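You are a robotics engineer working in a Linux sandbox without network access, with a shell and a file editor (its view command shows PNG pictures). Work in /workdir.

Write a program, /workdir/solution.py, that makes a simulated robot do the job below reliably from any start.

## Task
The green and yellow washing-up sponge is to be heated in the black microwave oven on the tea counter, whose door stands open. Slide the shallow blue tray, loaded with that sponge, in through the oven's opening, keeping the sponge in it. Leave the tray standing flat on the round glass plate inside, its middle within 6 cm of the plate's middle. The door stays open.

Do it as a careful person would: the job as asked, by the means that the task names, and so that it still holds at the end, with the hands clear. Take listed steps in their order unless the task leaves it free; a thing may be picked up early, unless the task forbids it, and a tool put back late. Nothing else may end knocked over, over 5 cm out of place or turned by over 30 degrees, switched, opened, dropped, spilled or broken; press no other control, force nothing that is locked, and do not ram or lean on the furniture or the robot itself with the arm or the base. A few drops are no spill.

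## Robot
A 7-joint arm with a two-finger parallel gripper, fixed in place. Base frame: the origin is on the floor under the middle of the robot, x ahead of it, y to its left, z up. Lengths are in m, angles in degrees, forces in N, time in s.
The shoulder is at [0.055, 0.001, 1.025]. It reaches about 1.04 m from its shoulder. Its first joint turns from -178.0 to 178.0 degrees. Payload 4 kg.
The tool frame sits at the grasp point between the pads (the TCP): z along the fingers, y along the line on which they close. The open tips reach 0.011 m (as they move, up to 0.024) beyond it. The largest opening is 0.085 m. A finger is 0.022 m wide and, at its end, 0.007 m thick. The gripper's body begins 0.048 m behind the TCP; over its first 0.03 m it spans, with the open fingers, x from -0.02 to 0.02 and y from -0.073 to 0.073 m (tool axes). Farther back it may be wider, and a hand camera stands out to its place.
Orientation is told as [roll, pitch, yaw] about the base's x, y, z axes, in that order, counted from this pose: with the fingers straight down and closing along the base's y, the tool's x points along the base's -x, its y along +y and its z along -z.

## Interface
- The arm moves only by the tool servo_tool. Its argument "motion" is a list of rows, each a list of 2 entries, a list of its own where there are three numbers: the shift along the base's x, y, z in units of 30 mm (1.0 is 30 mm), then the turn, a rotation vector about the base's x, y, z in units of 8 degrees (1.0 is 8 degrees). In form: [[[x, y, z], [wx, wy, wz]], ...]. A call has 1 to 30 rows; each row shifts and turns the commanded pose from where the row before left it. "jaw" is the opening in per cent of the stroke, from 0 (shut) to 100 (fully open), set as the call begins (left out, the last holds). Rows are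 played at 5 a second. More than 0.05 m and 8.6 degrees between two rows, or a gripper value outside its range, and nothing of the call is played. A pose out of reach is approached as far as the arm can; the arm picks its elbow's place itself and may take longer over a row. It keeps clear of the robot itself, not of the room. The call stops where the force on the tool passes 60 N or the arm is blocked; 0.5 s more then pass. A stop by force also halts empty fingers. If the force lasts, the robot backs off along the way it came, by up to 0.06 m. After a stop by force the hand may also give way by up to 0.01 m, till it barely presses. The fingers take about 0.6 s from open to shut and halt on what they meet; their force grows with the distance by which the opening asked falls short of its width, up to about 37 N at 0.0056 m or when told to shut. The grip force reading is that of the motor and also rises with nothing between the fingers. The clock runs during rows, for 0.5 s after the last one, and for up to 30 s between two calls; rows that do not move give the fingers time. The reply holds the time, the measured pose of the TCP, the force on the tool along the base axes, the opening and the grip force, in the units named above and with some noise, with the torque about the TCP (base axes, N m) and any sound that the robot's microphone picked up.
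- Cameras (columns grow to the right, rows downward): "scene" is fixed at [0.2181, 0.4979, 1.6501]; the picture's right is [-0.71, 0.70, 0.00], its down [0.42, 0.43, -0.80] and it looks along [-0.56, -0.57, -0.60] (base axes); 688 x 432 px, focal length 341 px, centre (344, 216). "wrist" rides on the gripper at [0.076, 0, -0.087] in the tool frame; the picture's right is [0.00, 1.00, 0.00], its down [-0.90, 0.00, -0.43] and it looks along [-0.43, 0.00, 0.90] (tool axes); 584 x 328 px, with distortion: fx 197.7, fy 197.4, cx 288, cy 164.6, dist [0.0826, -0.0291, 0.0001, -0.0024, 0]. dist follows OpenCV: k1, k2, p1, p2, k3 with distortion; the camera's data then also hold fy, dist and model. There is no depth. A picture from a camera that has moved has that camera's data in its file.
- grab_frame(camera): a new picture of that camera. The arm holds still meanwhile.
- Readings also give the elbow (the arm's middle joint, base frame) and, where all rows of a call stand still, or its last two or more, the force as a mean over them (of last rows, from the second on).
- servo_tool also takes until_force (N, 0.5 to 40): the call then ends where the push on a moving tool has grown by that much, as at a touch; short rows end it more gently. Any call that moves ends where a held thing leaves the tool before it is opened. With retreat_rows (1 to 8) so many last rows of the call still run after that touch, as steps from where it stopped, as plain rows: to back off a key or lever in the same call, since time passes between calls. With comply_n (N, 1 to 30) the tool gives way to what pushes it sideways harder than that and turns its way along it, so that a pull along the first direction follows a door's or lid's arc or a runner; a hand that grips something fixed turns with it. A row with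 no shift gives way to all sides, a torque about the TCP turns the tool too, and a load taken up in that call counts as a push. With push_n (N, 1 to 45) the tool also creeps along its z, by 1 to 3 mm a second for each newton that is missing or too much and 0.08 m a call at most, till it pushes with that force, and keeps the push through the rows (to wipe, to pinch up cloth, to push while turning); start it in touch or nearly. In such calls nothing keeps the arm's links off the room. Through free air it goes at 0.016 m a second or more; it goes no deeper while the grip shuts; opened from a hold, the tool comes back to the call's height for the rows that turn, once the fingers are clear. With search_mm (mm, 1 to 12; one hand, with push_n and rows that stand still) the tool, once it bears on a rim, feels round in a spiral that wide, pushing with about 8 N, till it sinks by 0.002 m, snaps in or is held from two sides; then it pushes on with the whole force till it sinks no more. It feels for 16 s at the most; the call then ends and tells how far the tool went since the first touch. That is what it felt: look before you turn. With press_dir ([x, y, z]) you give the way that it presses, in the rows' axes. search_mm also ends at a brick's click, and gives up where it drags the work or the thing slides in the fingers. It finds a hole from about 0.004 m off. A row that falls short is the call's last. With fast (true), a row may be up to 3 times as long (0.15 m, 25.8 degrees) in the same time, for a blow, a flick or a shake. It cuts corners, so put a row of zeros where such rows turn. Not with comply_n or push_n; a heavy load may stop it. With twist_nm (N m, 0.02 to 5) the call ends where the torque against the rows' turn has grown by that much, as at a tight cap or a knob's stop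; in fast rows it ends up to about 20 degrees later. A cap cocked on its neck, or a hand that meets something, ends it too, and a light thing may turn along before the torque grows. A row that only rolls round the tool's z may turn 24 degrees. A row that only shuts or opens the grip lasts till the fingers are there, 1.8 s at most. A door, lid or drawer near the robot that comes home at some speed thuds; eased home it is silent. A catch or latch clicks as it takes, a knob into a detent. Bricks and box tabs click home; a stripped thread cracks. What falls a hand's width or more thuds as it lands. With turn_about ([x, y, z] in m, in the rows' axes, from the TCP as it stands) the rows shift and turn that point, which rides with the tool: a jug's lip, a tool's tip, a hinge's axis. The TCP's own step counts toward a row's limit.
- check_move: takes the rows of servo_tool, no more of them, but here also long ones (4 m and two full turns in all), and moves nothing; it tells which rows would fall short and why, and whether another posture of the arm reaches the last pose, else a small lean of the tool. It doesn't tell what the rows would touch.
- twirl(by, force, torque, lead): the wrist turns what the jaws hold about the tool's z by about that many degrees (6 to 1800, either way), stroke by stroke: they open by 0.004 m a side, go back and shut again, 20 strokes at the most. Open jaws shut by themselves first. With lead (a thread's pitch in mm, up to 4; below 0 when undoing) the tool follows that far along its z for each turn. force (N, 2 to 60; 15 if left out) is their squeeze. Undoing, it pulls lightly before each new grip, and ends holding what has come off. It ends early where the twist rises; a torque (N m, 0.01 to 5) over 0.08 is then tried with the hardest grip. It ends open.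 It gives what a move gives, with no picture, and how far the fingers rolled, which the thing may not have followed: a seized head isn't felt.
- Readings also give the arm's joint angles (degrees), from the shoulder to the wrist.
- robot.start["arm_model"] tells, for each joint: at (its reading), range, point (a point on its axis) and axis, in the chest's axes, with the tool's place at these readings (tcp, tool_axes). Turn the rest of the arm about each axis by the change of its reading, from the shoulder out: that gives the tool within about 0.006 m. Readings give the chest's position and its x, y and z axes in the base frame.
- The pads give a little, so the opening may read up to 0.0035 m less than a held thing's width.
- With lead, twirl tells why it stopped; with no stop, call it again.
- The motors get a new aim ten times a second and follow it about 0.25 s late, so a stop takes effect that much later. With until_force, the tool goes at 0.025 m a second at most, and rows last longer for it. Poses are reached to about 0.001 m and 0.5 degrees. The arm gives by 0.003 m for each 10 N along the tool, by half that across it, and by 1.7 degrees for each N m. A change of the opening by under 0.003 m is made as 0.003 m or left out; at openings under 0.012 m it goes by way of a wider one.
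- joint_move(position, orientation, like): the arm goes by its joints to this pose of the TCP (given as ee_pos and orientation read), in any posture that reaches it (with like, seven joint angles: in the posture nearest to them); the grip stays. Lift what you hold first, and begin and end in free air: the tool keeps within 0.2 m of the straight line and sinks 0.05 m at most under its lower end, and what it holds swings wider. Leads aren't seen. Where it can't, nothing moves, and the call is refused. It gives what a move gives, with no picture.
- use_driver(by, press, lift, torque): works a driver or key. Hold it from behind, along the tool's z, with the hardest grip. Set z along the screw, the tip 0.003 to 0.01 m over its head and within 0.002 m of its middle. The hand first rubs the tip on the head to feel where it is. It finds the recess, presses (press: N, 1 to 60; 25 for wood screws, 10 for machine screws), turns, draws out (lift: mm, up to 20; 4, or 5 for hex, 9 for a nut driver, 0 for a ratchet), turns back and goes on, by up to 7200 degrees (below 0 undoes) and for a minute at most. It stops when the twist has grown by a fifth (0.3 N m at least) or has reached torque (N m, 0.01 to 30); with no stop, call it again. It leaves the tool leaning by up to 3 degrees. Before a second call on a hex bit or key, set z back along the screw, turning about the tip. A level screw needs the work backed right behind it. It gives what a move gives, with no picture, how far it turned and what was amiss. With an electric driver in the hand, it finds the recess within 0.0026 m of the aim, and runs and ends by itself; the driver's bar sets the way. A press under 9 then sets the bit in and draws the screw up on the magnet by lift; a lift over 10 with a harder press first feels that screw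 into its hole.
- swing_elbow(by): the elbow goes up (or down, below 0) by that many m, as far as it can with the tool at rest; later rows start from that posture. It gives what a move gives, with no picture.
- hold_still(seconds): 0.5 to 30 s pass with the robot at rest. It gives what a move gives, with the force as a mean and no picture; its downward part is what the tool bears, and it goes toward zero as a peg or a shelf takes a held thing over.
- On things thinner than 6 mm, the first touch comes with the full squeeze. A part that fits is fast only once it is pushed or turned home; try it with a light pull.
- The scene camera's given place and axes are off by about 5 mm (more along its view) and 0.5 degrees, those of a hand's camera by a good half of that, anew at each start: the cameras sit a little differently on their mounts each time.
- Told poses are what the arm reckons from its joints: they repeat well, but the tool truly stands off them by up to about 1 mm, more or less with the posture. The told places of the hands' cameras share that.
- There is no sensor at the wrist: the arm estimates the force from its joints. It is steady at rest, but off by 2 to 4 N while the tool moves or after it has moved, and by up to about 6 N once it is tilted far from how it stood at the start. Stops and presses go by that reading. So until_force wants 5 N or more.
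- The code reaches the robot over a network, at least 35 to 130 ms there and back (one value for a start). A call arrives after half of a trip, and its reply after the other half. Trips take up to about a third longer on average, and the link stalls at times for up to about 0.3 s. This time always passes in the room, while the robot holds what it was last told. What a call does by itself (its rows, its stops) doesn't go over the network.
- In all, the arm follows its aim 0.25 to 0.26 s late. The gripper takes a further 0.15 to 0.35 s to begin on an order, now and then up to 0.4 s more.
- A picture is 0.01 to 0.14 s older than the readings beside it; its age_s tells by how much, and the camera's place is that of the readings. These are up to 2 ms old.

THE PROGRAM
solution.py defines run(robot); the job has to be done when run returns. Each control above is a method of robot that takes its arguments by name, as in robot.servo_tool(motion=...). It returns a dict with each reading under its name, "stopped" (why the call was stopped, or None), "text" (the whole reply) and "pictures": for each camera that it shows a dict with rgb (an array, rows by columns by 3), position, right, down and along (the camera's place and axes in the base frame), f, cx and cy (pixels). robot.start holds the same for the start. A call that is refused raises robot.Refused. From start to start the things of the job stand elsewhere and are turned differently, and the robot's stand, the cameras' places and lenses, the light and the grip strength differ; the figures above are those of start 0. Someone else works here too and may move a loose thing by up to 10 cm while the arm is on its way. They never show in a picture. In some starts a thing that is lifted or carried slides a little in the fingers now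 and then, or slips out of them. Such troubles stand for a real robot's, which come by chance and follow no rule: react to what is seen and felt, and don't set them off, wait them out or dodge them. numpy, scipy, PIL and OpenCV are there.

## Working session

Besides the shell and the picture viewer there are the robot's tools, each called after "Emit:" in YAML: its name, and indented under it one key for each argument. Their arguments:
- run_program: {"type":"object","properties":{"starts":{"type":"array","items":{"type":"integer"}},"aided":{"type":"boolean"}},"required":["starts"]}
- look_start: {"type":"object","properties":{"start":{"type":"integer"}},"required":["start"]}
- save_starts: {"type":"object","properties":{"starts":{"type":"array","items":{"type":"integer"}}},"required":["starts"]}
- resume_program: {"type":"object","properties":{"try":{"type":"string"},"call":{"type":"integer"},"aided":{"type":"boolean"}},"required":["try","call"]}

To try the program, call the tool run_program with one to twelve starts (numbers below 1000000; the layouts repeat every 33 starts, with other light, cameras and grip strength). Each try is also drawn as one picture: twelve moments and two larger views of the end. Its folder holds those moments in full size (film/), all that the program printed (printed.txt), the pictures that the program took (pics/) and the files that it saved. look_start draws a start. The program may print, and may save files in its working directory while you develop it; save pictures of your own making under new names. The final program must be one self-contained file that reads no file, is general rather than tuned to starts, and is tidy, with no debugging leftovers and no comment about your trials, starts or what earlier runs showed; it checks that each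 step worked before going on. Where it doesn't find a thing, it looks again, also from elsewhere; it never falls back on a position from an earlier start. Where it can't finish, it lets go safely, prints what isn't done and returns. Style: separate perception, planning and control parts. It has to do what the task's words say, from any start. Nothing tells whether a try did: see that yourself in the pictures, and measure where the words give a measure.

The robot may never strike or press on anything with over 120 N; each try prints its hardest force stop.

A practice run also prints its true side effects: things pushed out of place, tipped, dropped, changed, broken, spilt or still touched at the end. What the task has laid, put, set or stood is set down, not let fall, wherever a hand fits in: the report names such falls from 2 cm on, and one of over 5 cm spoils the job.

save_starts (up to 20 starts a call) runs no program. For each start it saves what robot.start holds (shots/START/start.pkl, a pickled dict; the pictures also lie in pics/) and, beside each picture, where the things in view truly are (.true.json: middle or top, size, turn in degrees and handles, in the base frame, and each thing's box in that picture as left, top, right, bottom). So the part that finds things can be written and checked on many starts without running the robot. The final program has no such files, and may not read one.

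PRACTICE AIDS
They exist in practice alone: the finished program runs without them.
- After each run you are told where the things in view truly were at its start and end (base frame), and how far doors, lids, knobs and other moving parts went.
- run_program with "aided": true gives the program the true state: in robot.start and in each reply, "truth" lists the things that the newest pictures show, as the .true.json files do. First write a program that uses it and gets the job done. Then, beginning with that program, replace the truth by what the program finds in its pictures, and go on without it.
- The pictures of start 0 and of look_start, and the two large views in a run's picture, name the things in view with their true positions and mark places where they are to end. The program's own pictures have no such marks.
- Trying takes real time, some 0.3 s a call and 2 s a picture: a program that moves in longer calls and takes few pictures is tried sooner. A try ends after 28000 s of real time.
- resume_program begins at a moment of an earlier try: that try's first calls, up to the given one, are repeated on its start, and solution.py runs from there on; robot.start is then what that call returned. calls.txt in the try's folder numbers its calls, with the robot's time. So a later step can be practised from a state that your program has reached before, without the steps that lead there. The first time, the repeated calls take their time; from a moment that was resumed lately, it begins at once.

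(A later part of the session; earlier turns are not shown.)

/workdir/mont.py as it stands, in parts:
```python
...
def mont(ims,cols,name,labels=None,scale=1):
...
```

Emit:
run_program:
  starts: [5000,5001,5002,5003,5004,5005,5006,5007,5008,5009,5010]
  aided: false

```text
start 5000: the program ran to its end; ended at 78 s after 36 calls; force stops 0; side effects: none; picture: runs/023_start5000/film.png
truly, at the start (base frame, m): ticket tray middle [0.281, -0.522, 0.915], turned -90.0 degrees; microwave plate top [-0.021, -0.749, 0.952], turned -180.0 degrees; microwave door middle [0.174, -0.397, 1.041], turned to 100.0 degrees (shut 0.0, open 100.0); counter sponge middle [0.281, -0.522, 0.92]; microwave turntable middle [-0.021, -0.749, 0.948], turned to 0.0 degrees (shut 0.0, open 90.0)
truly, at the end (base frame, m): ticket tray middle [-0.022, -0.725, 0.967], turned -90.0 degrees; microwave door middle [0.174, -0.397, 1.041], turned to 100.0 degrees (shut 0.0, open 100.0); microwave power dial middle [-0.243, -0.557, 1.094], turned to 180.0 degrees (shut 0.0, open 180.0); counter sponge middle [-0.02, -0.726, 0.972]; lid middle [0.272, -0.804, 1.11], turned -90.0 degrees; microwave turntable middle [-0.021, -0.749, 0.948], turned to 0.0 degrees (shut 0.0, open 90.0); microwave timer dial middle [-0.243, -0.557, 0.997], turned to -0.0 degrees (shut 0.0, open 300.0); water bottle middle [0.272, -0.804, 1.006], turned -90.0 degrees
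truly, parts that move: microwave door turns from 0 (shut) to 100 (open) degrees: 100 at the start, 100 to 100 on the way, 100 at the end; microwave turntable turns from 0 (shut) to 90 (open) degrees: 0 at the start, 0 to 0 on the way, 0 at the end; microwave power dial turns from 0 (shut) to 180 (open) degrees: 180 at the start, 180 to 180 on the way, 180 at the end; microwave timer dial turns from 0 (shut) to 300 (open) degrees: -0 at the start, -0 to -0 on the way, -0 at the end
Done: the tray stands 2.3 cm from the plate's middle.

start 5001: the program ran to its end; ended at 83 s after 36 calls; force stops 0; side effects: none; picture: runs/023_start5001/film.png
truly, at the start (base frame, m): ticket tray middle [0.395, -0.475, 0.915], turned -87.0 degrees; microwave plate top [0.061, -0.767, 0.952], turned -177.0 degrees; microwave door middle [0.239, -0.406, 1.041], turned to 100.0 degrees (shut 0.0, open 100.0); counter sponge middle [0.395, -0.475, 0.92]
truly, at the end (base frame, m): ticket tray middle [0.059, -0.743, 0.967], turned -87.0 degrees; microwave door middle [0.239, -0.406, 1.041], turned to 100.0 degrees (shut 0.0, open 100.0); microwave power dial middle [-0.17, -0.587, 1.094], turned to 180.0 degrees (shut 0.0, open 180.0); counter sponge middle [0.06, -0.743, 0.972]; lid middle [0.357, -0.808, 1.11], turned -87.0 degrees; microwave turntable middle [0.061, -0.767, 0.948], turned to 0.0 degrees (shut 0.0, open 90.0); microwave timer dial middle [-0.17, -0.587, 0.997], turned to -0.0 degrees (shut 0.0, open 300.0); water bottle middle [0.357, -0.808, 1.006], turned -87.0 degrees
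truly, parts that move: microwave door turns from 0 (shut) to 100 (open) degrees: 100 at the start, 100 to 100 on the way, 100 at the end; microwave power dial turns from 0 (shut) to 180 (open) degrees: 180 at the start, 180 to 180 on the way, 180 at the end; microwave timer dial turns from 0 (shut) to 300 (open) degrees: -0 at the start, -0 to -0 on the way, -0 at the end; kettle switch turns from 0 (shut) to 14 (open) degrees: 0 at the start, 0 to 0 on the way, 0 at the end; microwave turntable turns from 0 (shut) to 90 (open) degrees: 0 at the start, 0 to 0 on the way, 0 at the end
Done: the tray stands 2.4 cm from the plate's middle.

start 5002: the program ran to its end; ended at 85 s after 36 calls; force stops 0; side effects: none; picture: runs/023_start5002/film.png
truly, at the start (base frame, m): ticket tray middle [0.471, -0.483, 0.915], turned -96.0 degrees; microwave power dial middle [-0.062, -0.537, 1.094], turned to 180.0 degrees (shut 0.0, open 180.0); microwave timer dial middle [-0.062, -0.537, 0.997], turned to -0.0 degrees (shut 0.0, open 300.0)
truly, at the end (base frame, m): ticket tray middle [0.138, -0.728, 0.967], turned -96.0 degrees; microwave door middle [0.371, -0.426, 1.041], turned to 100.0 degrees (shut 0.0, open 100.0); microwave power dial middle [-0.062, -0.537, 1.094], turned to 180.0 degrees (shut 0.0, open 180.0); lid middle [0.42, -0.842, 1.11], turned -96.0 degrees; microwave turntable middle [0.136, -0.753, 0.948], turned to -0.0 degrees (shut 0.0, open 90.0); microwave timer dial middle [-0.062, -0.537, 0.997], turned to -0.0 degrees (shut 0.0, open 300.0); water bottle middle [0.42, -0.842, 1.006], turned -96.0 degrees
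truly, parts that move: microwave power dial turns from 0 (shut) to 180 (open) degrees: 180 at the start, 180 to 180 on the way, 180 at the end; microwave timer dial turns from 0 (shut) to 300 (open) degrees: -0 at the start, -0 to -0 on the way, -0 at the end; microwave door turns from 0 (shut) to 100 (open) degrees: 100 at the start, 100 to 100 on the way, 100 at the end; microwave turntable turns from 0 (shut) to 90 (open) degrees: 0 at the start, 0 to 0 on the way, -0 at the end
Done: the tray stands 2.5 cm from the plate's middle.

start 5003: the program ran to its end; ended at 87 s after 36 calls; force stops 0; side effects: none; picture: runs/023_start5003/film.png
truly, at the start (base frame, m): ticket tray middle [0.332, -0.461, 0.915], turned -89.0 degrees; microwave door middle [0.226, -0.443, 1.041], turned to 100.0 degrees (shut 0.0, open 100.0); counter sponge middle [0.332, -0.461, 0.92]; mug middle [0.483, -0.477, 0.947], turned -179.0 degrees
truly, at the end (base frame, m): ticket tray middle [0.037, -0.774, 0.967], turned -88.0 degrees; microwave door middle [0.226, -0.443, 1.041], turned to 100.0 degrees (shut 0.0, open 100.0); microwave power dial middle [-0.188, -0.61, 1.094], turned to 180.0 degrees (shut 0.0, open 180.0); counter sponge middle [0.037, -0.776, 0.972]; lid middle [0.33, -0.849, 1.11], turned -89.0 degrees; microwave turntable middle [0.036, -0.798, 0.948], turned to -0.0 degrees (shut 0.0, open 90.0); microwave timer dial middle [-0.188, -0.61, 0.997], turned to -0.0 degrees (shut 0.0, open 300.0); water bottle middle [0.33, -0.849, 1.006], turned -89.0 degrees
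truly, parts that move: microwave door turns from 0 (shut) to 100 (open) degrees: 100 at the start, 100 to 100 on the way, 100 at the end; microwave power dial turns from 0 (shut) to 180 (open) degrees: 180 at the start, 180 to 180 on the way, 180 at the end; microwave timer dial turns from 0 (shut) to 300 (open) degrees: -0 at the start, -0 to -0 on the way, -0 at the end; microwave turntable turns from 0 (shut) to 90 (open) degrees: 0 at the start, 0 to 0 on the way, -0 at the end
Done: the tray stands 2.4 cm from the plate's middle.

start 5004: the program ran to its end; ended at 89 s after 38 calls; force stops 0; side effects: none; picture: runs/023_start5004/film.png
truly, at the start (base frame, m): ticket tray middle [0.458, -0.457, 0.915], turned -85.0 degrees; microwave plate top [0.122, -0.759, 0.952], turned -175.0 degrees; microwave door middle [0.289, -0.393, 1.041], turned to 100.0 degrees (shut 0.0, open 100.0); counter sponge middle [0.458, -0.457, 0.92]; mug middle [0.609, -0.465, 0.947], turned -175.0 degrees
truly, at the end (base frame, m): ticket tray middle [0.12, -0.735, 0.967], turned -85.0 degrees; microwave door middle [0.289, -0.393, 1.041], turned to 100.0 degrees (shut 0.0, open 100.0); microwave power dial middle [-0.114, -0.585, 1.094], turned to 180.0 degrees (shut 0.0, open 180.0); counter sponge middle [0.119, -0.735, 0.972]; lid middle [0.418, -0.792, 1.11], turned -85.0 degrees; microwave turntable middle [0.122, -0.759, 0.948], turned to 0.0 degrees (shut 0.0, open 90.0); microwave timer dial middle [-0.114, -0.585, 0.997], turned to -0.0 degrees (shut 0.0, open 300.0); water bottle middle [0.418, -0.792, 1.006], turned -85.0 degrees
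truly, parts that move: microwave door turns from 0 (shut) to 100 (open) degrees: 100 at the start, 100 to 100 on the way, 100 at the end; microwave power dial turns from 0 (shut) to 180 (open) degrees: 180 at the start, 180 to 180 on the way, 180 at the end; microwave timer dial turns from 0 (shut) to 300 (open) degrees: -0 at the start, -0 to -0 on the way, -0 at the end; kettle switch turns from 0 (shut) to 14 (open) degrees: 0 at the start, 0 to 0 on the way, 0 at the end; microwave turntable turns from 0 (shut) to 90 (open) degrees: 0 at the start, 0 to 0 on the way, 0 at the end
Done: the tray stands 2.4 cm from the plate's middle.

start 5005: the program ran to its end; ended at 84 s after 36 calls; force stops 0; side effects: none; picture: runs/023_start5005/film.png
truly, at the start (base frame, m): ticket tray middle [0.623, -0.08, 0.915], turned -38.0 degrees; microwave plate top [0.624, -0.519, 0.952], turned -128.0 degrees; microwave power dial middle [0.335, -0.572, 1.094], turned to 180.0 degrees (shut 0.0, open 180.0); microwave timer dial middle [0.335, -0.572, 0.997], turned to -0.0 degrees (shut 0.0, open 300.0); microwave door middle [0.471, -0.147, 1.041], turned to 100.0 degrees (shut 0.0, open 100.0)
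truly, at the end (base frame, m): ticket tray middle [0.603, -0.504, 0.967], turned -38.0 degrees; microwave door middle [0.471, -0.147, 1.041], turned to 100.0 degrees (shut 0.0, open 100.0); microwave power dial middle [0.335, -0.572, 1.094], turned to 180.0 degrees (shut 0.0, open 180.0); counter sponge middle [0.605, -0.503, 0.972]; microwave turntable middle [0.624, -0.519, 0.948], turned to 0.0 degrees (shut 0.0, open 90.0); lid middle [0.85, -0.325, 1.11], turned -38.0 degrees; microwave timer dial middle [0.335, -0.572, 0.997], turned to -0.0 degrees (shut 0.0, open 300.0); water bottle middle [0.85, -0.325, 1.006], turned -38.0 degrees
truly, parts that move: microwave power dial turns from 0 (shut) to 180 (open) degrees: 180 at the start, 180 to 180 on the way, 180 at the end; microwave timer dial turns from 0 (shut) to 300 (open) degrees: -0 at the start, -0 to -0 on the way, -0 at the end; microwave door turns from 0 (shut) to 100 (open) degrees: 100 at the start, 100 to 100 on the way, 100 at the end; kettle switch turns from 0 (shut) to 14 (open) degrees: 0 at the start, 0 to 0 on the way, 0 at the end; microwave turntable turns from 0 (shut) to 90 (open) degrees: 0 at the start, 0 to 0 on the way, 0 at the end
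Done: the tray stands 2.5 cm from the plate's middle.

start 5006: the program ran to its end; ended at 78 s after 36 calls; force stops 0; side effects: none; picture: runs/023_start5006/film.png
truly, at the start (base frame, m): ticket tray middle [0.422, -0.566, 0.915], turned -94.0 degrees; microwave plate top [0.105, -0.766, 0.952], turned 176.0 degrees; microwave power dial middle [-0.102, -0.558, 1.094], turned to 180.0 degrees (shut 0.0, open 180.0); microwave timer dial middle [-0.102, -0.558, 0.997], turned to -0.0 degrees (shut 0.0, open 300.0); microwave door middle [0.325, -0.428, 1.041], turned to 100.0 degrees (shut 0.0, open 100.0)
truly, at the end (base frame, m): ticket tray middle [0.106, -0.742, 0.967], turned -94.0 degrees; microwave door middle [0.325, -0.428, 1.041], turned to 100.0 degrees (shut 0.0, open 100.0); microwave power dial middle [-0.102, -0.558, 1.094], turned to 180.0 degrees (shut 0.0, open 180.0); counter sponge middle [0.106, -0.744, 0.972]; microwave turntable middle [0.105, -0.766, 0.948], turned to -0.0 degrees (shut 0.0, open 90.0); microwave timer dial middle [-0.102, -0.558, 0.997], turned to -0.0 degrees (shut 0.0, open 300.0); lid middle [0.393, -0.842, 1.11], turned -94.0 degrees
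truly, parts that move: microwave power dial turns from 0 (shut) to 180 (open) degrees: 180 at the start, 180 to 180 on the way, 180 at the end; microwave timer dial turns from 0 (shut) to 300 (open) degrees: -0 at the start, -0 to -0 on the way, -0 at the end; microwave door turns from 0 (shut) to 100 (open) degrees: 100 at the start, 100 to 100 on the way, 100 at the end; microwave turntable turns from 0 (shut) to 90 (open) degrees: 0 at the start, 0 to 0 on the way, -0 at the end
Done: the tray stands 2.2 cm from the plate's middle.

start 5007: the program ran to its end; ended at 128 s after 50 calls; force stops 0; side effects: none; picture: runs/023_start5007/film.png
truly, at the start (base frame, m): ticket tray middle [0.015, 0.706, 0.915], turned 44.0 degrees; microwave door middle [0.06, 0.548, 1.041], turned to 100.0 degrees (shut 0.0, open 100.0); counter sponge middle [0.015, 0.706, 0.92]
truly, at the end (base frame, m): ticket tray middle [0.433, 0.636, 0.967], turned 44.0 degrees; microwave power dial middle [0.465, 0.36, 1.094], turned to 180.0 degrees (shut 0.0, open 180.0); microwave turntable middle [0.448, 0.653, 0.948], turned to -0.1 degrees (shut 0.0, open 90.0); microwave door middle [0.06, 0.548, 1.041], turned to 100.0 degrees (shut 0.0, open 100.0); lid middle [0.284, 0.902, 1.11], turned 44.0 degrees
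truly, parts that move: microwave door turns from 0 (shut) to 100 (open) degrees: 100 at the start, 100 to 100 on the way, 100 at the end; microwave power dial turns from 0 (shut) to 180 (open) degrees: 180 at the start, 180 to 180 on the way, 180 at the end; microwave timer dial turns from 0 (shut) to 300 (open) degrees: -0 at the start, -0 to -0 on the way, -0 at the end; microwave turntable turns from 0 (shut) to 90 (open) degrees: 0 at the start, -0.1 to 0 on the way, -0.1 at the end
Done: the tray stands 2.2 cm from the plate's middle.

start 5008: the program ran to its end; ended at 87 s after 36 calls; force stops 0; side effects: none; picture: runs/023_start5008/film.png
truly, at the start (base frame, m): ticket tray middle [0.321, -0.506, 0.915], turned -92.0 degrees; microwave plate top [0.008, -0.823, 0.952], turned 178.0 degrees; microwave power dial middle [-0.206, -0.622, 1.094], turned to 180.0 degrees (shut 0.0, open 180.0); microwave timer dial middle [-0.206, -0.622, 0.997], turned to -0.0 degrees (shut 0.0, open 300.0); microwave door middle [0.216, -0.478, 1.041], turned to 100.0 degrees (shut 0.0, open 100.0)
truly, at the end (base frame, m): ticket tray middle [0.008, -0.797, 0.967], turned -92.0 degrees; microwave door middle [0.216, -0.478, 1.041], turned to 100.0 degrees (shut 0.0, open 100.0); microwave power dial middle [-0.206, -0.622, 1.094], turned to 180.0 degrees (shut 0.0, open 180.0); counter sponge middle [0.0, -0.798, 0.972]; microwave turntable middle [0.008, -0.823, 0.948], turned to 0.0 degrees (shut 0.0, open 90.0); lid middle [0.298, -0.889, 1.11], turned -92.0 degrees; microwave timer dial middle [-0.206, -0.622, 0.997], turned to -0.0 degrees (shut 0.0, open 300.0); water bottle middle [0.298, -0.889, 1.006], turned -92.0 degrees
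truly, parts that move: microwave power dial turns from 0 (shut) to 180 (open) degrees: 180 at the start, 180 to 180 on the way, 180 at the end; microwave timer dial turns from 0 (shut) to 300 (open) degrees: -0 at the start, -0 to -0 on the way, -0 at the end; microwave door turns from 0 (shut) to 100 (open) degrees: 100 at the start, 100 to 100 on the way, 100 at the end; microwave turntable turns from 0 (shut) to 90 (open) degrees: 0 at the start, 0 to 0 on the way, 0 at the end
Done: the tray stands 2.5 cm from the plate's middle.

start 5009: the program ran to its end; ended at 90 s after 38 calls; force stops 0; side effects: none; picture: runs/023_start5009/film.png
truly, at the start (base frame, m): ticket tray middle [0.625, -0.16, 0.915], turned -48.0 degrees; microwave plate top [0.535, -0.61, 0.952], turned -138.0 degrees; microwave door middle [0.445, -0.218, 1.041], turned to 100.0 degrees (shut 0.0, open 100.0); counter sponge middle [0.625, -0.16, 0.92]
truly, at the end (base frame, m): ticket tray middle [0.517, -0.592, 0.967], turned -48.0 degrees; microwave door middle [0.445, -0.218, 1.041], turned to 100.0 degrees (shut 0.0, open 100.0); microwave power dial middle [0.242, -0.615, 1.094], turned to 180.0 degrees (shut 0.0, open 180.0); counter sponge middle [0.517, -0.593, 0.972]; microwave turntable middle [0.535, -0.61, 0.948], turned to 0.1 degrees (shut 0.0, open 90.0); lid middle [0.79, -0.456, 1.11], turned -48.0 degrees; water bottle middle [0.79, -0.456, 1.006], turned -48.0 degrees
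truly, parts that move: microwave door turns from 0 (shut) to 100 (open) degrees: 100 at the start, 100 to 100 on the way, 100 at the end; microwave power dial turns from 0 (shut) to 180 (open) degrees: 180 at the start, 180 to 180 on the way, 180 at the end; microwave timer dial turns from 0 (shut) to 300 (open) degrees: -0 at the start, -0 to -0 on the way, -0 at the end; kettle switch turns from 0 (shut) to 14 (open) degrees: 0 at the start, 0 to 0 on the way, 0 at the end; microwave turntable turns from 0 (shut) to 90 (open) degrees: 0 at the start, 0 to 0.1 on the way, 0.1 at the end
Done: the tray stands 2.4 cm from the plate's middle.

start 5010: the program ran to its end; ended at 140 s after 50 calls; force stops 0; side effects: none; picture: runs/023_start5010/film.png
truly, at the start (base frame, m): ticket tray middle [0.123, 0.619, 0.915], turned 51.0 degrees; microwave door middle [0.135, 0.464, 1.041], turned to 100.0 degrees (shut 0.0, open 100.0); microwave power dial middle [0.56, 0.327, 1.094], turned to 180.0 degrees (shut 0.0, open 180.0); counter sponge middle [0.123, 0.619, 0.92]; microwave timer dial middle [0.56, 0.327, 0.997], turned to -0.0 degrees (shut 0.0, open 300.0)
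truly, at the end (base frame, m): ticket tray middle [0.496, 0.597, 0.967], turned 51.0 degrees; microwave power dial middle [0.56, 0.327, 1.094], turned to 180.0 degrees (shut 0.0, open 180.0); microwave timer dial middle [0.56, 0.327, 0.997], turned to -0.0 degrees (shut 0.0, open 300.0); counter sponge middle [0.495, 0.599, 0.972]; microwave door middle [0.135, 0.464, 1.041], turned to 100.0 degrees (shut 0.0, open 100.0); microwave turntable middle [0.508, 0.616, 0.948], turned to 0.1 degrees (shut 0.0, open 90.0)
truly, parts that move: microwave door turns from 0 (shut) to 100 (open) degrees: 100 at the start, 100 to 100 on the way, 100 at the end; microwave power dial turns from 0 (shut) to 180 (open) degrees: 180 at the start, 180 to 180 on the way, 180 at the end; microwave timer dial turns from 0 (shut) to 300 (open) degrees: -0 at the start, -0 to -0 on the way, -0 at the end; microwave turntable turns from 0 (shut) to 90 (open) degrees: 0 at the start, 0 to 0.1 on the way, 0.1 at the end
Done: the tray stands 2.2 cm from the plate's middle.
```

```bash
cd /workdir && cat mont.py && ls runs/023_start5002 runs/023_start5002/pics | head -50 && cat > lastp.py <<'EOF'
import sys,glob,cv2,numpy as np
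from PIL import Image
from mont import mont
ims=[];lab=[]
for d in sorted(glob.glob(f'runs/{sys.argv[1]}_start*')):
    p=sorted(glob.glob(d+'/pics/*wrist*.png')+glob.glob(d+'/pics/*wrist*.jpg'))[-1]
    ims.append(np.array(Image.open(p).convert('RGB')));lab.append(d[-9:])
mont(ims,3,'v/a.jpg',lab)
EOF
python lastp.py 023
```

```text
import pickle,numpy as np,cv2,sys
def mont(ims,cols,name,labels=None,scale=1):
    h=max(i.shape[0] for i in ims);w=max(i.shape[1] for i in ims)
    rows=(len(ims)+cols-1)//cols
    M=np.zeros((rows*h,cols*w,3),np.uint8)
    for k,i in enumerate(ims):
        i=np.ascontiguousarray(i).copy()
        if labels: cv2.putText(i,str(labels[k]),(5,22),0,0.8,(255,255,0),2)
        M[k//cols*h:k//cols*h+i.shape[0],k%cols*w:k%cols*w+i.shape[1]]=i
    if scale!=1: M=cv2.resize(M,None,fx=scale,fy=scale,interpolation=cv2.INTER_AREA if scale<1 else cv2.INTER_CUBIC)
    cv2.imwrite(name,M[:,:,::-1])
if __name__=='__main__':
    D=[pickle.load(open(f'shots/{s}/start.pkl','rb')) for s in range(33)]
    for c in ('scene','wrist'):
        for a in range(0,33,9):
            mont([d['pictures'][c]['rgb'] for d in D[a:a+9]],3,f'v/{c}{a}.jpg',list(range(a,a+9)))
runs/023_start5002:
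calls.txt
film
film.png
pics
printed.txt
solution.py

runs/023_start5002/pics:
000_scene.json
000_scene.png
000_wrist.json
000_wrist.png
005_wrist.json
005_wrist.png
006_scene.json
006_scene.png
008_wrist.json
008_wrist.png
011_wrist.json
011_wrist.png
013_wrist.json
013_wrist.png
014_wrist.json
014_wrist.png
017_wrist.json
017_wrist.png
019_wrist.json
019_wrist.png
023_wrist.json
023_wrist.png
028_wrist.json
028_wrist.png
032_wrist.json
032_wrist.png
035_wrist.json
035_wrist.png
037_wrist.json
037_wrist.png
044_wrist.json
044_wrist.png
```

View /workdir/runs/023_start5007/film.png

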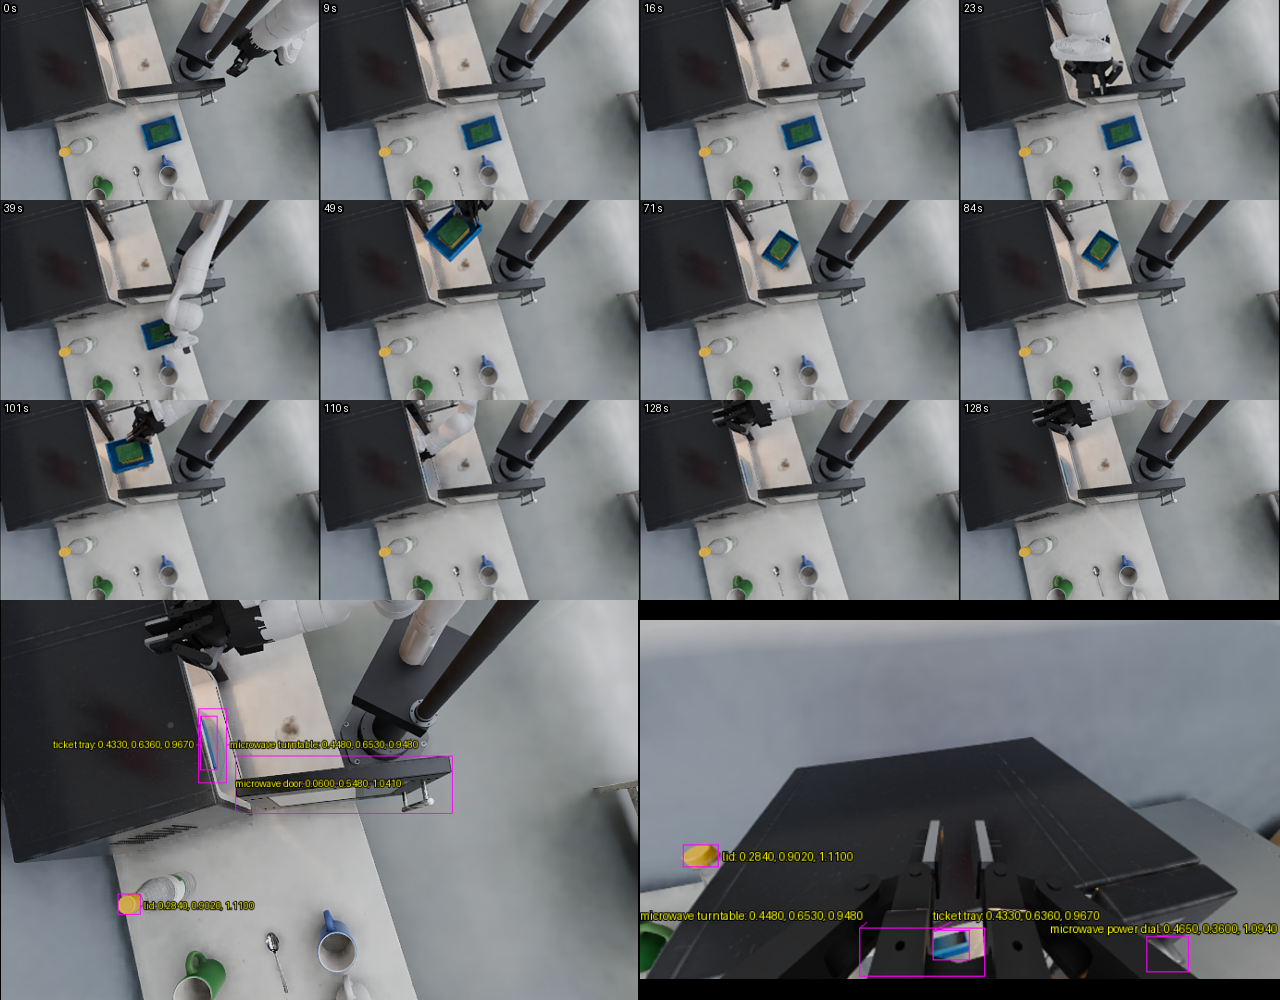

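```bash
cd /workdir && python lastp.py 023 && ls -la v/a.jpg && cmp solution.py runs/023_start5000/solution.py && echo same
```

```text
-rw-r--r-- 1 agent agent 548920 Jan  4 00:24 v/a.jpg
same
```

View /workdir/v/a.jpg

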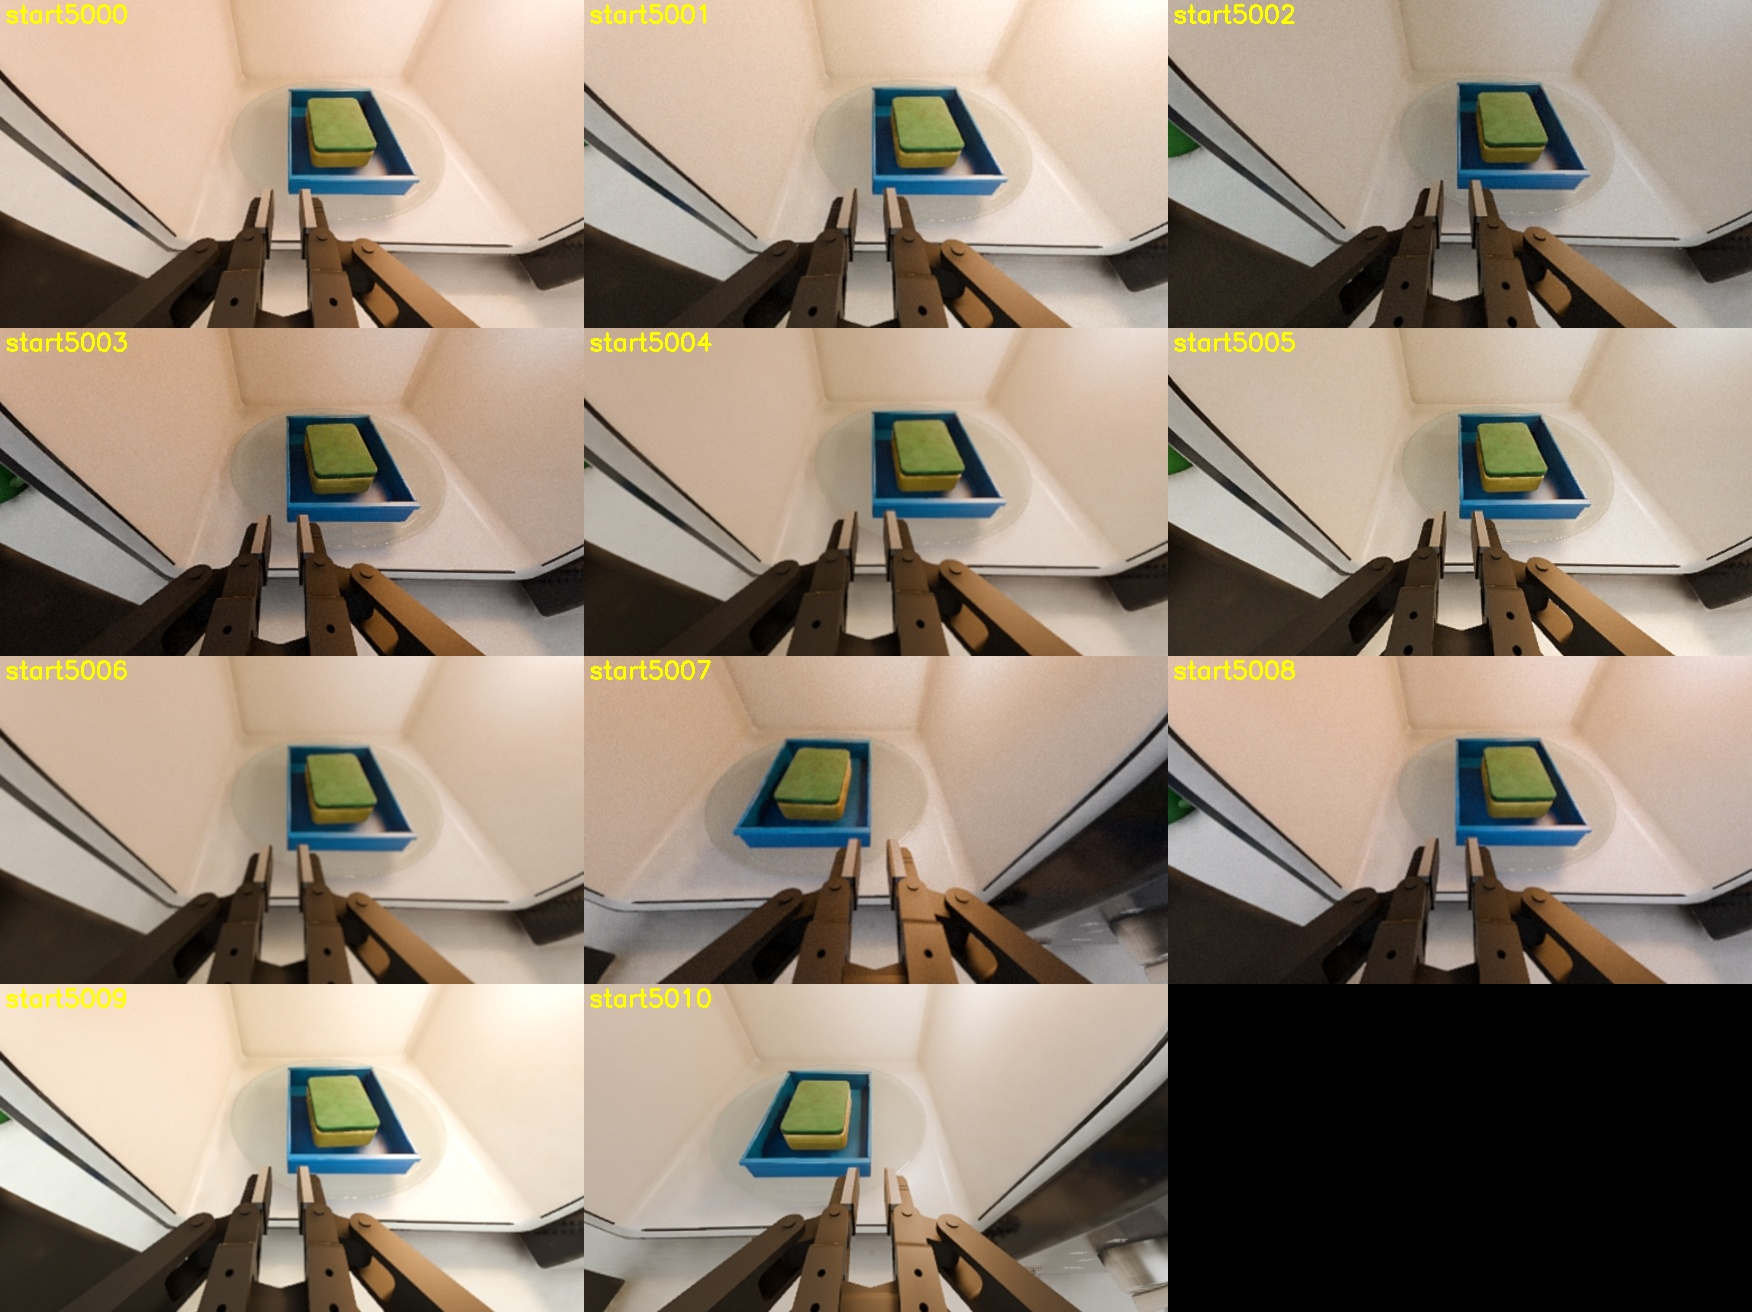

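Emit:
run_program:
  starts: [5011,5012,5013,5014,5015,5016,5017,5018,5019,5020,5021]
  aided: false

```text
start 5011: the program ran to its end; ended at 84 s after 36 calls; force stops 0; side effects: none; picture: runs/024_start5011/film.png
truly, at the start (base frame, m): ticket tray middle [0.309, -0.504, 0.915], turned -86.0 degrees; microwave plate top [-0.005, -0.799, 0.952], turned -176.0 degrees; microwave door middle [0.167, -0.436, 1.041], turned to 100.0 degrees (shut 0.0, open 100.0); counter sponge middle [0.309, -0.504, 0.92]; mug middle [0.46, -0.513, 0.947], turned -176.0 degrees; microwave power dial middle [-0.239, -0.622, 1.094], turned to 180.0 degrees (shut 0.0, open 180.0)
truly, at the end (base frame, m): ticket tray middle [-0.007, -0.774, 0.967], turned -86.0 degrees; microwave door middle [0.167, -0.436, 1.041], turned to 100.0 degrees (shut 0.0, open 100.0); microwave power dial middle [-0.239, -0.622, 1.094], turned to 180.0 degrees (shut 0.0, open 180.0); counter sponge middle [-0.005, -0.773, 0.972]; microwave turntable middle [-0.005, -0.799, 0.948], turned to 0.0 degrees (shut 0.0, open 90.0); lid middle [0.29, -0.836, 1.11], turned -86.0 degrees
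truly, parts that move: microwave door turns from 0 (shut) to 100 (open) degrees: 100 at the start, 100 to 100 on the way, 100 at the end; microwave power dial turns from 0 (shut) to 180 (open) degrees: 180 at the start, 180 to 180 on the way, 180 at the end; microwave timer dial turns from 0 (shut) to 300 (open) degrees: -0 at the start, -0 to -0 on the way, -0 at the end; microwave turntable turns from 0 (shut) to 90 (open) degrees: 0 at the start, 0 to 0 on the way, 0 at the end
Done: the tray stands 2.5 cm from the plate's middle.

start 5012: the program ran to its end; ended at 122 s after 50 calls; force stops 0; side effects: none; picture: runs/024_start5012/film.png
truly, at the start (base frame, m): ticket tray middle [0.55, -0.479, 0.915], turned -94.0 degrees; microwave plate top [0.257, -0.731, 0.952], turned 176.0 degrees; microwave power dial middle [0.052, -0.521, 1.094], turned to 180.0 degrees (shut 0.0, open 180.0); microwave timer dial middle [0.052, -0.521, 0.997], turned to -0.0 degrees (shut 0.0, open 300.0); microwave door middle [0.48, -0.396, 1.041], turned to 100.0 degrees (shut 0.0, open 100.0); microwave turntable middle [0.257, -0.731, 0.948], turned to 0.0 degrees (shut 0.0, open 90.0)
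truly, at the end (base frame, m): ticket tray middle [0.259, -0.707, 0.967], turned -95.0 degrees; microwave door middle [0.48, -0.396, 1.041], turned to 100.0 degrees (shut 0.0, open 100.0); microwave power dial middle [0.052, -0.521, 1.094], turned to 180.0 degrees (shut 0.0, open 180.0); counter sponge middle [0.258, -0.707, 0.972]; lid middle [0.544, -0.81, 1.11], turned -94.0 degrees; microwave turntable middle [0.257, -0.731, 0.948], turned to 0.0 degrees (shut 0.0, open 90.0); microwave timer dial middle [0.052, -0.521, 0.997], turned to -0.0 degrees (shut 0.0, open 300.0); water bottle middle [0.544, -0.81, 1.006], turned -94.0 degrees
truly, parts that move: microwave power dial turns from 0 (shut) to 180 (open) degrees: 180 at the start, 180 to 180 on the way, 180 at the end; microwave timer dial turns from 0 (shut) to 300 (open) degrees: -0 at the start, -0 to -0 on the way, -0 at the end; microwave door turns from 0 (shut) to 100 (open) degrees: 100 at the start, 100 to 100 on the way, 100 at the end; microwave turntable turns from 0 (shut) to 90 (open) degrees: 0 at the start, 0 to 0 on the way, 0 at the end
Done: the tray stands 2.3 cm from the plate's middle.

start 5013: the program ran to its end; ended at 117 s after 52 calls; force stops 0; side effects: none; picture: runs/024_start5013/film.png
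truly, at the start (base frame, m): ticket tray middle [0.603, -0.437, 0.915], turned -89.0 degrees; microwave plate top [0.255, -0.719, 0.952], turned -179.0 degrees; microwave door middle [0.443, -0.363, 1.041], turned to 100.0 degrees (shut 0.0, open 100.0); counter sponge middle [0.603, -0.437, 0.92]
truly, at the end (base frame, m): ticket tray middle [0.253, -0.694, 0.967], turned -88.0 degrees; microwave door middle [0.443, -0.363, 1.041], turned to 100.0 degrees (shut 0.0, open 100.0); microwave power dial middle [0.029, -0.531, 1.094], turned to 180.0 degrees (shut 0.0, open 180.0); counter sponge middle [0.257, -0.694, 0.972]; microwave timer dial middle [0.029, -0.531, 0.997], turned to -0.0 degrees (shut 0.0, open 300.0); microwave turntable middle [0.255, -0.719, 0.948], turned to 0.0 degrees (shut 0.0, open 90.0); lid middle [0.549, -0.768, 1.11], turned -89.0 degrees
truly, parts that move: microwave door turns from 0 (shut) to 100 (open) degrees: 100 at the start, 100 to 100 on the way, 100 at the end; microwave power dial turns from 0 (shut) to 180 (open) degrees: 180 at the start, 180 to 180 on the way, 180 at the end; microwave timer dial turns from 0 (shut) to 300 (open) degrees: -0 at the start, -0 to -0 on the way, -0 at the end; kettle switch turns from 0 (shut) to 14 (open) degrees: 0 at the start, 0 to 0 on the way, 0 at the end; microwave turntable turns from 0 (shut) to 90 (open) degrees: 0 at the start, 0 to 0 on the way, 0 at the end
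Done: the tray stands 2.4 cm from the plate's middle.

start 5014: the program ran to its end; ended at 88 s after 36 calls; force stops 0; side effects: none; picture: runs/024_start5014/film.png
truly, at the start (base frame, m): ticket tray middle [0.357, -0.55, 0.915], turned -94.0 degrees; microwave plate top [0.037, -0.761, 0.952], turned 176.0 degrees; microwave door middle [0.26, -0.426, 1.041], turned to 100.0 degrees (shut 0.0, open 100.0); counter sponge middle [0.357, -0.55, 0.92]
truly, at the end (base frame, m): ticket tray middle [0.039, -0.736, 0.967], turned -94.0 degrees; microwave door middle [0.26, -0.426, 1.041], turned to 100.0 degrees (shut 0.0, open 100.0); microwave power dial middle [-0.168, -0.551, 1.094], turned to 180.0 degrees (shut 0.0, open 180.0); counter sponge middle [0.039, -0.736, 0.972]; microwave turntable middle [0.037, -0.761, 0.948], turned to -0.0 degrees (shut 0.0, open 90.0); lid middle [0.324, -0.84, 1.11], turned -94.0 degrees; microwave timer dial middle [-0.168, -0.551, 0.997], turned to -0.0 degrees (shut 0.0, open 300.0); water bottle middle [0.324, -0.84, 1.006], turned -94.0 degrees
truly, parts that move: microwave door turns from 0 (shut) to 100 (open) degrees: 100 at the start, 100 to 100 on the way, 100 at the end; microwave power dial turns from 0 (shut) to 180 (open) degrees: 180 at the start, 180 to 180 on the way, 180 at the end; microwave timer dial turns from 0 (shut) to 300 (open) degrees: -0 at the start, -0 to -0 on the way, -0 at the end; microwave turntable turns from 0 (shut) to 90 (open) degrees: 0 at the start, 0 to 0 on the way, -0 at the end
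Done: the tray stands 2.3 cm from the plate's middle.

start 5015: the program ran to its end; ended at 84 s after 36 calls; force stops 0; side effects: none; picture: runs/024_start5015/film.png
truly, at the start (base frame, m): ticket tray middle [0.51, -0.523, 0.915], turned -92.0 degrees; microwave plate top [0.198, -0.746, 0.952], turned 178.0 degrees; microwave power dial middle [-0.015, -0.544, 1.094], turned to 180.0 degrees (shut 0.0, open 180.0); microwave timer dial middle [-0.015, -0.544, 0.997], turned to -0.0 degrees (shut 0.0, open 300.0); microwave door middle [0.409, -0.403, 1.041], turned to 100.0 degrees (shut 0.0, open 100.0); microwave turntable middle [0.198, -0.746, 0.948], turned to 0.0 degrees (shut 0.0, open 90.0)
truly, at the end (base frame, m): ticket tray middle [0.198, -0.722, 0.967], turned -92.0 degrees; microwave door middle [0.409, -0.403, 1.041], turned to 100.0 degrees (shut 0.0, open 100.0); microwave power dial middle [-0.015, -0.544, 1.094], turned to 180.0 degrees (shut 0.0, open 180.0); counter sponge middle [0.198, -0.724, 0.972]; microwave turntable middle [0.198, -0.746, 0.948], turned to 0.0 degrees (shut 0.0, open 90.0); microwave timer dial middle [-0.015, -0.544, 0.997], turned to -0.0 degrees (shut 0.0, open 300.0); lid middle [0.488, -0.814, 1.11], turned -92.0 degrees
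truly, parts that move: microwave power dial turns from 0 (shut) to 180 (open) degrees: 180 at the start, 180 to 180 on the way, 180 at the end; microwave timer dial turns from 0 (shut) to 300 (open) degrees: -0 at the start, -0 to -0 on the way, -0 at the end; microwave door turns from 0 (shut) to 100 (open) degrees: 100 at the start, 100 to 100 on the way, 100 at the end; microwave turntable turns from 0 (shut) to 90 (open) degrees: 0 at the start, 0 to 0 on the way, 0 at the end
Done: the tray stands 2.3 cm from the plate's middle.

start 5016: the program ran to its end; ended at 86 s after 36 calls; force stops 0; side effects: none; picture: runs/024_start5016/film.png
truly, at the start (base frame, m): ticket tray middle [0.284, -0.459, 0.915], turned -88.0 degrees; microwave plate top [-0.008, -0.769, 0.952], turned -178.0 degrees; microwave door middle [0.177, -0.412, 1.041], turned to 100.0 degrees (shut 0.0, open 100.0); counter sponge middle [0.284, -0.459, 0.92]; mug middle [0.435, -0.474, 0.947], turned -178.0 degrees; mug middle [0.575, -0.469, 0.947], turned -178.0 degrees; teaspoon middle [0.51, -0.639, 0.907], turned -178.0 degrees
truly, at the end (base frame, m): ticket tray middle [-0.009, -0.744, 0.967], turned -88.0 degrees; microwave door middle [0.177, -0.412, 1.041], turned to 100.0 degrees (shut 0.0, open 100.0); microwave power dial middle [-0.235, -0.584, 1.094], turned to 180.0 degrees (shut 0.0, open 180.0); counter sponge middle [-0.01, -0.745, 0.972]; microwave turntable middle [-0.008, -0.769, 0.948], turned to -0.0 degrees (shut 0.0, open 90.0); lid middle [0.286, -0.816, 1.11], turned -88.0 degrees
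truly, parts that move: microwave door turns from 0 (shut) to 100 (open) degrees: 100 at the start, 100 to 100 on the way, 100 at the end; microwave power dial turns from 0 (shut) to 180 (open) degrees: 180 at the start, 180 to 180 on the way, 180 at the end; microwave timer dial turns from 0 (shut) to 300 (open) degrees: -0 at the start, -0 to -0 on the way, -0 at the end; microwave turntable turns from 0 (shut) to 90 (open) degrees: 0 at the start, 0 to 0 on the way, -0 at the end
Done: the tray stands 2.3 cm from the plate's middle.

start 5017: the program ran to its end; ended at 109 s after 47 calls; force stops 0; side effects: none; picture: runs/024_start5017/film.png
truly, at the start (base frame, m): ticket tray middle [0.512, -0.18, 0.915], turned -50.0 degrees; microwave plate top [0.486, -0.615, 0.952], turned -140.0 degrees; microwave door middle [0.407, -0.221, 1.041], turned to 100.0 degrees (shut 0.0, open 100.0); counter sponge middle [0.512, -0.18, 0.92]; mug middle [0.639, -0.098, 0.947], turned -140.0 degrees; mug middle [0.746, -0.007, 0.947], turned -140.0 degrees
truly, at the end (base frame, m): ticket tray middle [0.469, -0.596, 0.967], turned -50.0 degrees; microwave door middle [0.407, -0.221, 1.041], turned to 100.0 degrees (shut 0.0, open 100.0); microwave power dial middle [0.192, -0.612, 1.094], turned to 180.0 degrees (shut 0.0, open 180.0); counter sponge middle [0.468, -0.6, 0.972]; microwave timer dial middle [0.192, -0.612, 0.997], turned to -0.0 degrees (shut 0.0, open 300.0); microwave turntable middle [0.486, -0.615, 0.948], turned to -0.0 degrees (shut 0.0, open 90.0); lid middle [0.745, -0.469, 1.11], turned -50.0 degrees
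truly, parts that move: microwave door turns from 0 (shut) to 100 (open) degrees: 100 at the start, 100 to 100 on the way, 100 at the end; microwave power dial turns from 0 (shut) to 180 (open) degrees: 180 at the start, 180 to 180 on the way, 180 at the end; microwave timer dial turns from 0 (shut) to 300 (open) degrees: -0 at the start, -0 to -0 on the way, -0 at the end; microwave turntable turns from 0 (shut) to 90 (open) degrees: 0 at the start, 0 to 0 on the way, -0 at the end
Done: the tray stands 2.5 cm from the plate's middle.

start 5018: the program ran to its end; ended at 88 s after 36 calls; force stops 0; side effects: none; picture: runs/024_start5018/film.png
truly, at the start (base frame, m): ticket tray middle [0.572, -0.221, 0.915], turned -48.0 degrees; microwave door middle [0.412, -0.261, 1.041], turned to 100.0 degrees (shut 0.0, open 100.0); counter sponge middle [0.572, -0.221, 0.92]; microwave timer dial middle [0.207, -0.658, 0.997], turned to -0.0 degrees (shut 0.0, open 300.0)
truly, at the end (base frame, m): ticket tray middle [0.475, -0.628, 0.967], turned 41.0 degrees; microwave power dial middle [0.207, -0.658, 1.094], turned to 180.0 degrees (shut 0.0, open 180.0); microwave timer dial middle [0.207, -0.658, 0.997], turned to -0.0 degrees (shut 0.0, open 300.0); counter sponge middle [0.478, -0.628, 0.972]; microwave door middle [0.412, -0.261, 1.041], turned to 100.0 degrees (shut 0.0, open 100.0); microwave turntable middle [0.5, -0.653, 0.948], turned to -0.3 degrees (shut 0.0, open 90.0)
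truly, parts that move: microwave door turns from 0 (shut) to 100 (open) degrees: 100 at the start, 100 to 100 on the way, 100 at the end; microwave timer dial turns from 0 (shut) to 300 (open) degrees: -0 at the start, -0 to -0 on the way, -0 at the end; microwave power dial turns from 0 (shut) to 180 (open) degrees: 180 at the start, 180 to 180 on the way, 180 at the end; microwave turntable turns from 0 (shut) to 90 (open) degrees: 0 at the start, -0.3 to 0 on the way, -0.3 at the end
Done: the tray stands 3.8 cm from the plate's middle.

start 5019: the program ran to its end; ended at 76 s after 38 calls; force stops 0; side effects: none; picture: runs/024_start5019/film.png
truly, at the start (base frame, m): ticket tray middle [0.28, -0.555, 0.915], turned -89.0 degrees; microwave plate top [-0.017, -0.779, 0.952], turned -179.0 degrees; microwave door middle [0.171, -0.423, 1.041], turned to 100.0 degrees (shut 0.0, open 100.0); counter sponge middle [0.28, -0.555, 0.92]; microwave timer dial middle [-0.242, -0.591, 0.997], turned to -0.0 degrees (shut 0.0, open 300.0); microwave turntable middle [-0.017, -0.779, 0.948], turned to 0.0 degrees (shut 0.0, open 90.0)
truly, at the end (base frame, m): ticket tray middle [-0.018, -0.755, 0.967], turned -88.0 degrees; microwave door middle [0.171, -0.423, 1.041], turned to 100.0 degrees (shut 0.0, open 100.0); microwave power dial middle [-0.242, -0.591, 1.094], turned to 180.0 degrees (shut 0.0, open 180.0); counter sponge middle [-0.016, -0.756, 0.972]; microwave turntable middle [-0.017, -0.779, 0.948], turned to -0.0 degrees (shut 0.0, open 90.0); lid middle [0.277, -0.828, 1.11], turned -89.0 degrees; microwave timer dial middle [-0.242, -0.591, 0.997], turned to -0.0 degrees (shut 0.0, open 300.0); water bottle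 middle [0.277, -0.828, 1.006], turned -89.0 degrees
truly, parts that move: microwave door turns from 0 (shut) to 100 (open) degrees: 100 at the start, 100 to 100 on the way, 100 at the end; microwave timer dial turns from 0 (shut) to 300 (open) degrees: -0 at the start, -0 to -0 on the way, -0 at the end; microwave turntable turns from 0 (shut) to 90 (open) degrees: 0 at the start, 0 to 0 on the way, -0 at the end; microwave power dial turns from 0 (shut) to 180 (open) degrees: 180 at the start, 180 to 180 on the way, 180 at the end
Done: the tray stands 2.3 cm from the plate's middle.

start 5020: the program ran to its end; ended at 82 s after 35 calls; force stops 0; side effects: none; picture: runs/024_start5020/film.png
truly, at the start (base frame, m): ticket tray middle [0.347, -0.489, 0.915], turned -88.0 degrees; microwave door middle [0.181, -0.416, 1.041], turned to 100.0 degrees (shut 0.0, open 100.0); counter sponge middle [0.347, -0.489, 0.92]; mug middle [0.497, -0.504, 0.947], turned -178.0 degrees
truly, at the end (base frame, m): ticket tray middle [-0.006, -0.748, 0.967], turned -88.0 degrees; microwave door middle [0.181, -0.416, 1.041], turned to 100.0 degrees (shut 0.0, open 100.0); microwave power dial middle [-0.232, -0.587, 1.094], turned to 180.0 degrees (shut 0.0, open 180.0); counter sponge middle [-0.002, -0.749, 0.972]; microwave turntable middle [-0.005, -0.773, 0.948], turned to 0.0 degrees (shut 0.0, open 90.0); lid middle [0.289, -0.821, 1.11], turned -88.0 degrees; microwave timer dial middle [-0.232, -0.587, 0.997], turned to -0.0 degrees (shut 0.0, open 300.0); water bottle middle [0.289, -0.821, 1.006], turned -88.0 degrees
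truly, parts that move: microwave door turns from 0 (shut) to 100 (open) degrees: 100 at the start, 100 to 100 on the way, 100 at the end; microwave power dial turns from 0 (shut) to 180 (open) degrees: 180 at the start, 180 to 180 on the way, 180 at the end; microwave timer dial turns from 0 (shut) to 300 (open) degrees: -0 at the start, -0 to -0 on the way, -0 at the end; kettle switch turns from 0 (shut) to 14 (open) degrees: 0 at the start, 0 to 0 on the way, 0 at the end; microwave turntable turns from 0 (shut) to 90 (open) degrees: 0 at the start, 0 to 0 on the way, 0 at the end
Done: the tray stands 2.4 cm from the plate's middle.

start 5021: the program ran to its end; ended at 169 s after 57 calls; force stops 0; side effects: none; picture: runs/024_start5021/film.png
truly, at the start (base frame, m): ticket tray middle [0.068, 0.75, 0.915], turned 38.0 degrees; microwave plate top [0.43, 0.651, 0.952], turned -52.0 degrees; microwave power dial middle [0.416, 0.358, 1.094], turned to 180.0 degrees (shut 0.0, open 180.0); microwave timer dial middle [0.416, 0.358, 0.997], turned to -0.0 degrees (shut 0.0, open 300.0)
truly, at the end (base frame, m): ticket tray middle [0.411, 0.634, 0.967], turned 38.0 degrees; microwave door middle [0.033, 0.587, 1.041], turned to 100.0 degrees (shut 0.0, open 100.0); microwave power dial middle [0.416, 0.358, 1.094], turned to 180.0 degrees (shut 0.0, open 180.0); lid middle [0.292, 0.915, 1.11], turned 38.0 degrees; microwave turntable middle [0.43, 0.651, 0.948], turned to 0.0 degrees (shut 0.0, open 90.0); microwave timer dial middle [0.416, 0.358, 0.997], turned to -0.0 degrees (shut 0.0, open 300.0); water bottle middle [0.292, 0.915, 1.006], turned 38.0 degrees
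truly, parts that move: microwave power dial turns from 0 (shut) to 180 (open) degrees: 180 at the start, 180 to 180 on the way, 180 at the end; microwave timer dial turns from 0 (shut) to 300 (open) degrees: -0 at the start, -0 to -0 on the way, -0 at the end; microwave door turns from 0 (shut) to 100 (open) degrees: 100 at the start, 100 to 100 on the way, 100 at the end; microwave turntable turns from 0 (shut) to 90 (open) degrees: 0 at the start, 0 to 0 on the way, 0 at the end
Done: the tray stands 2.4 cm from the plate's middle.
```

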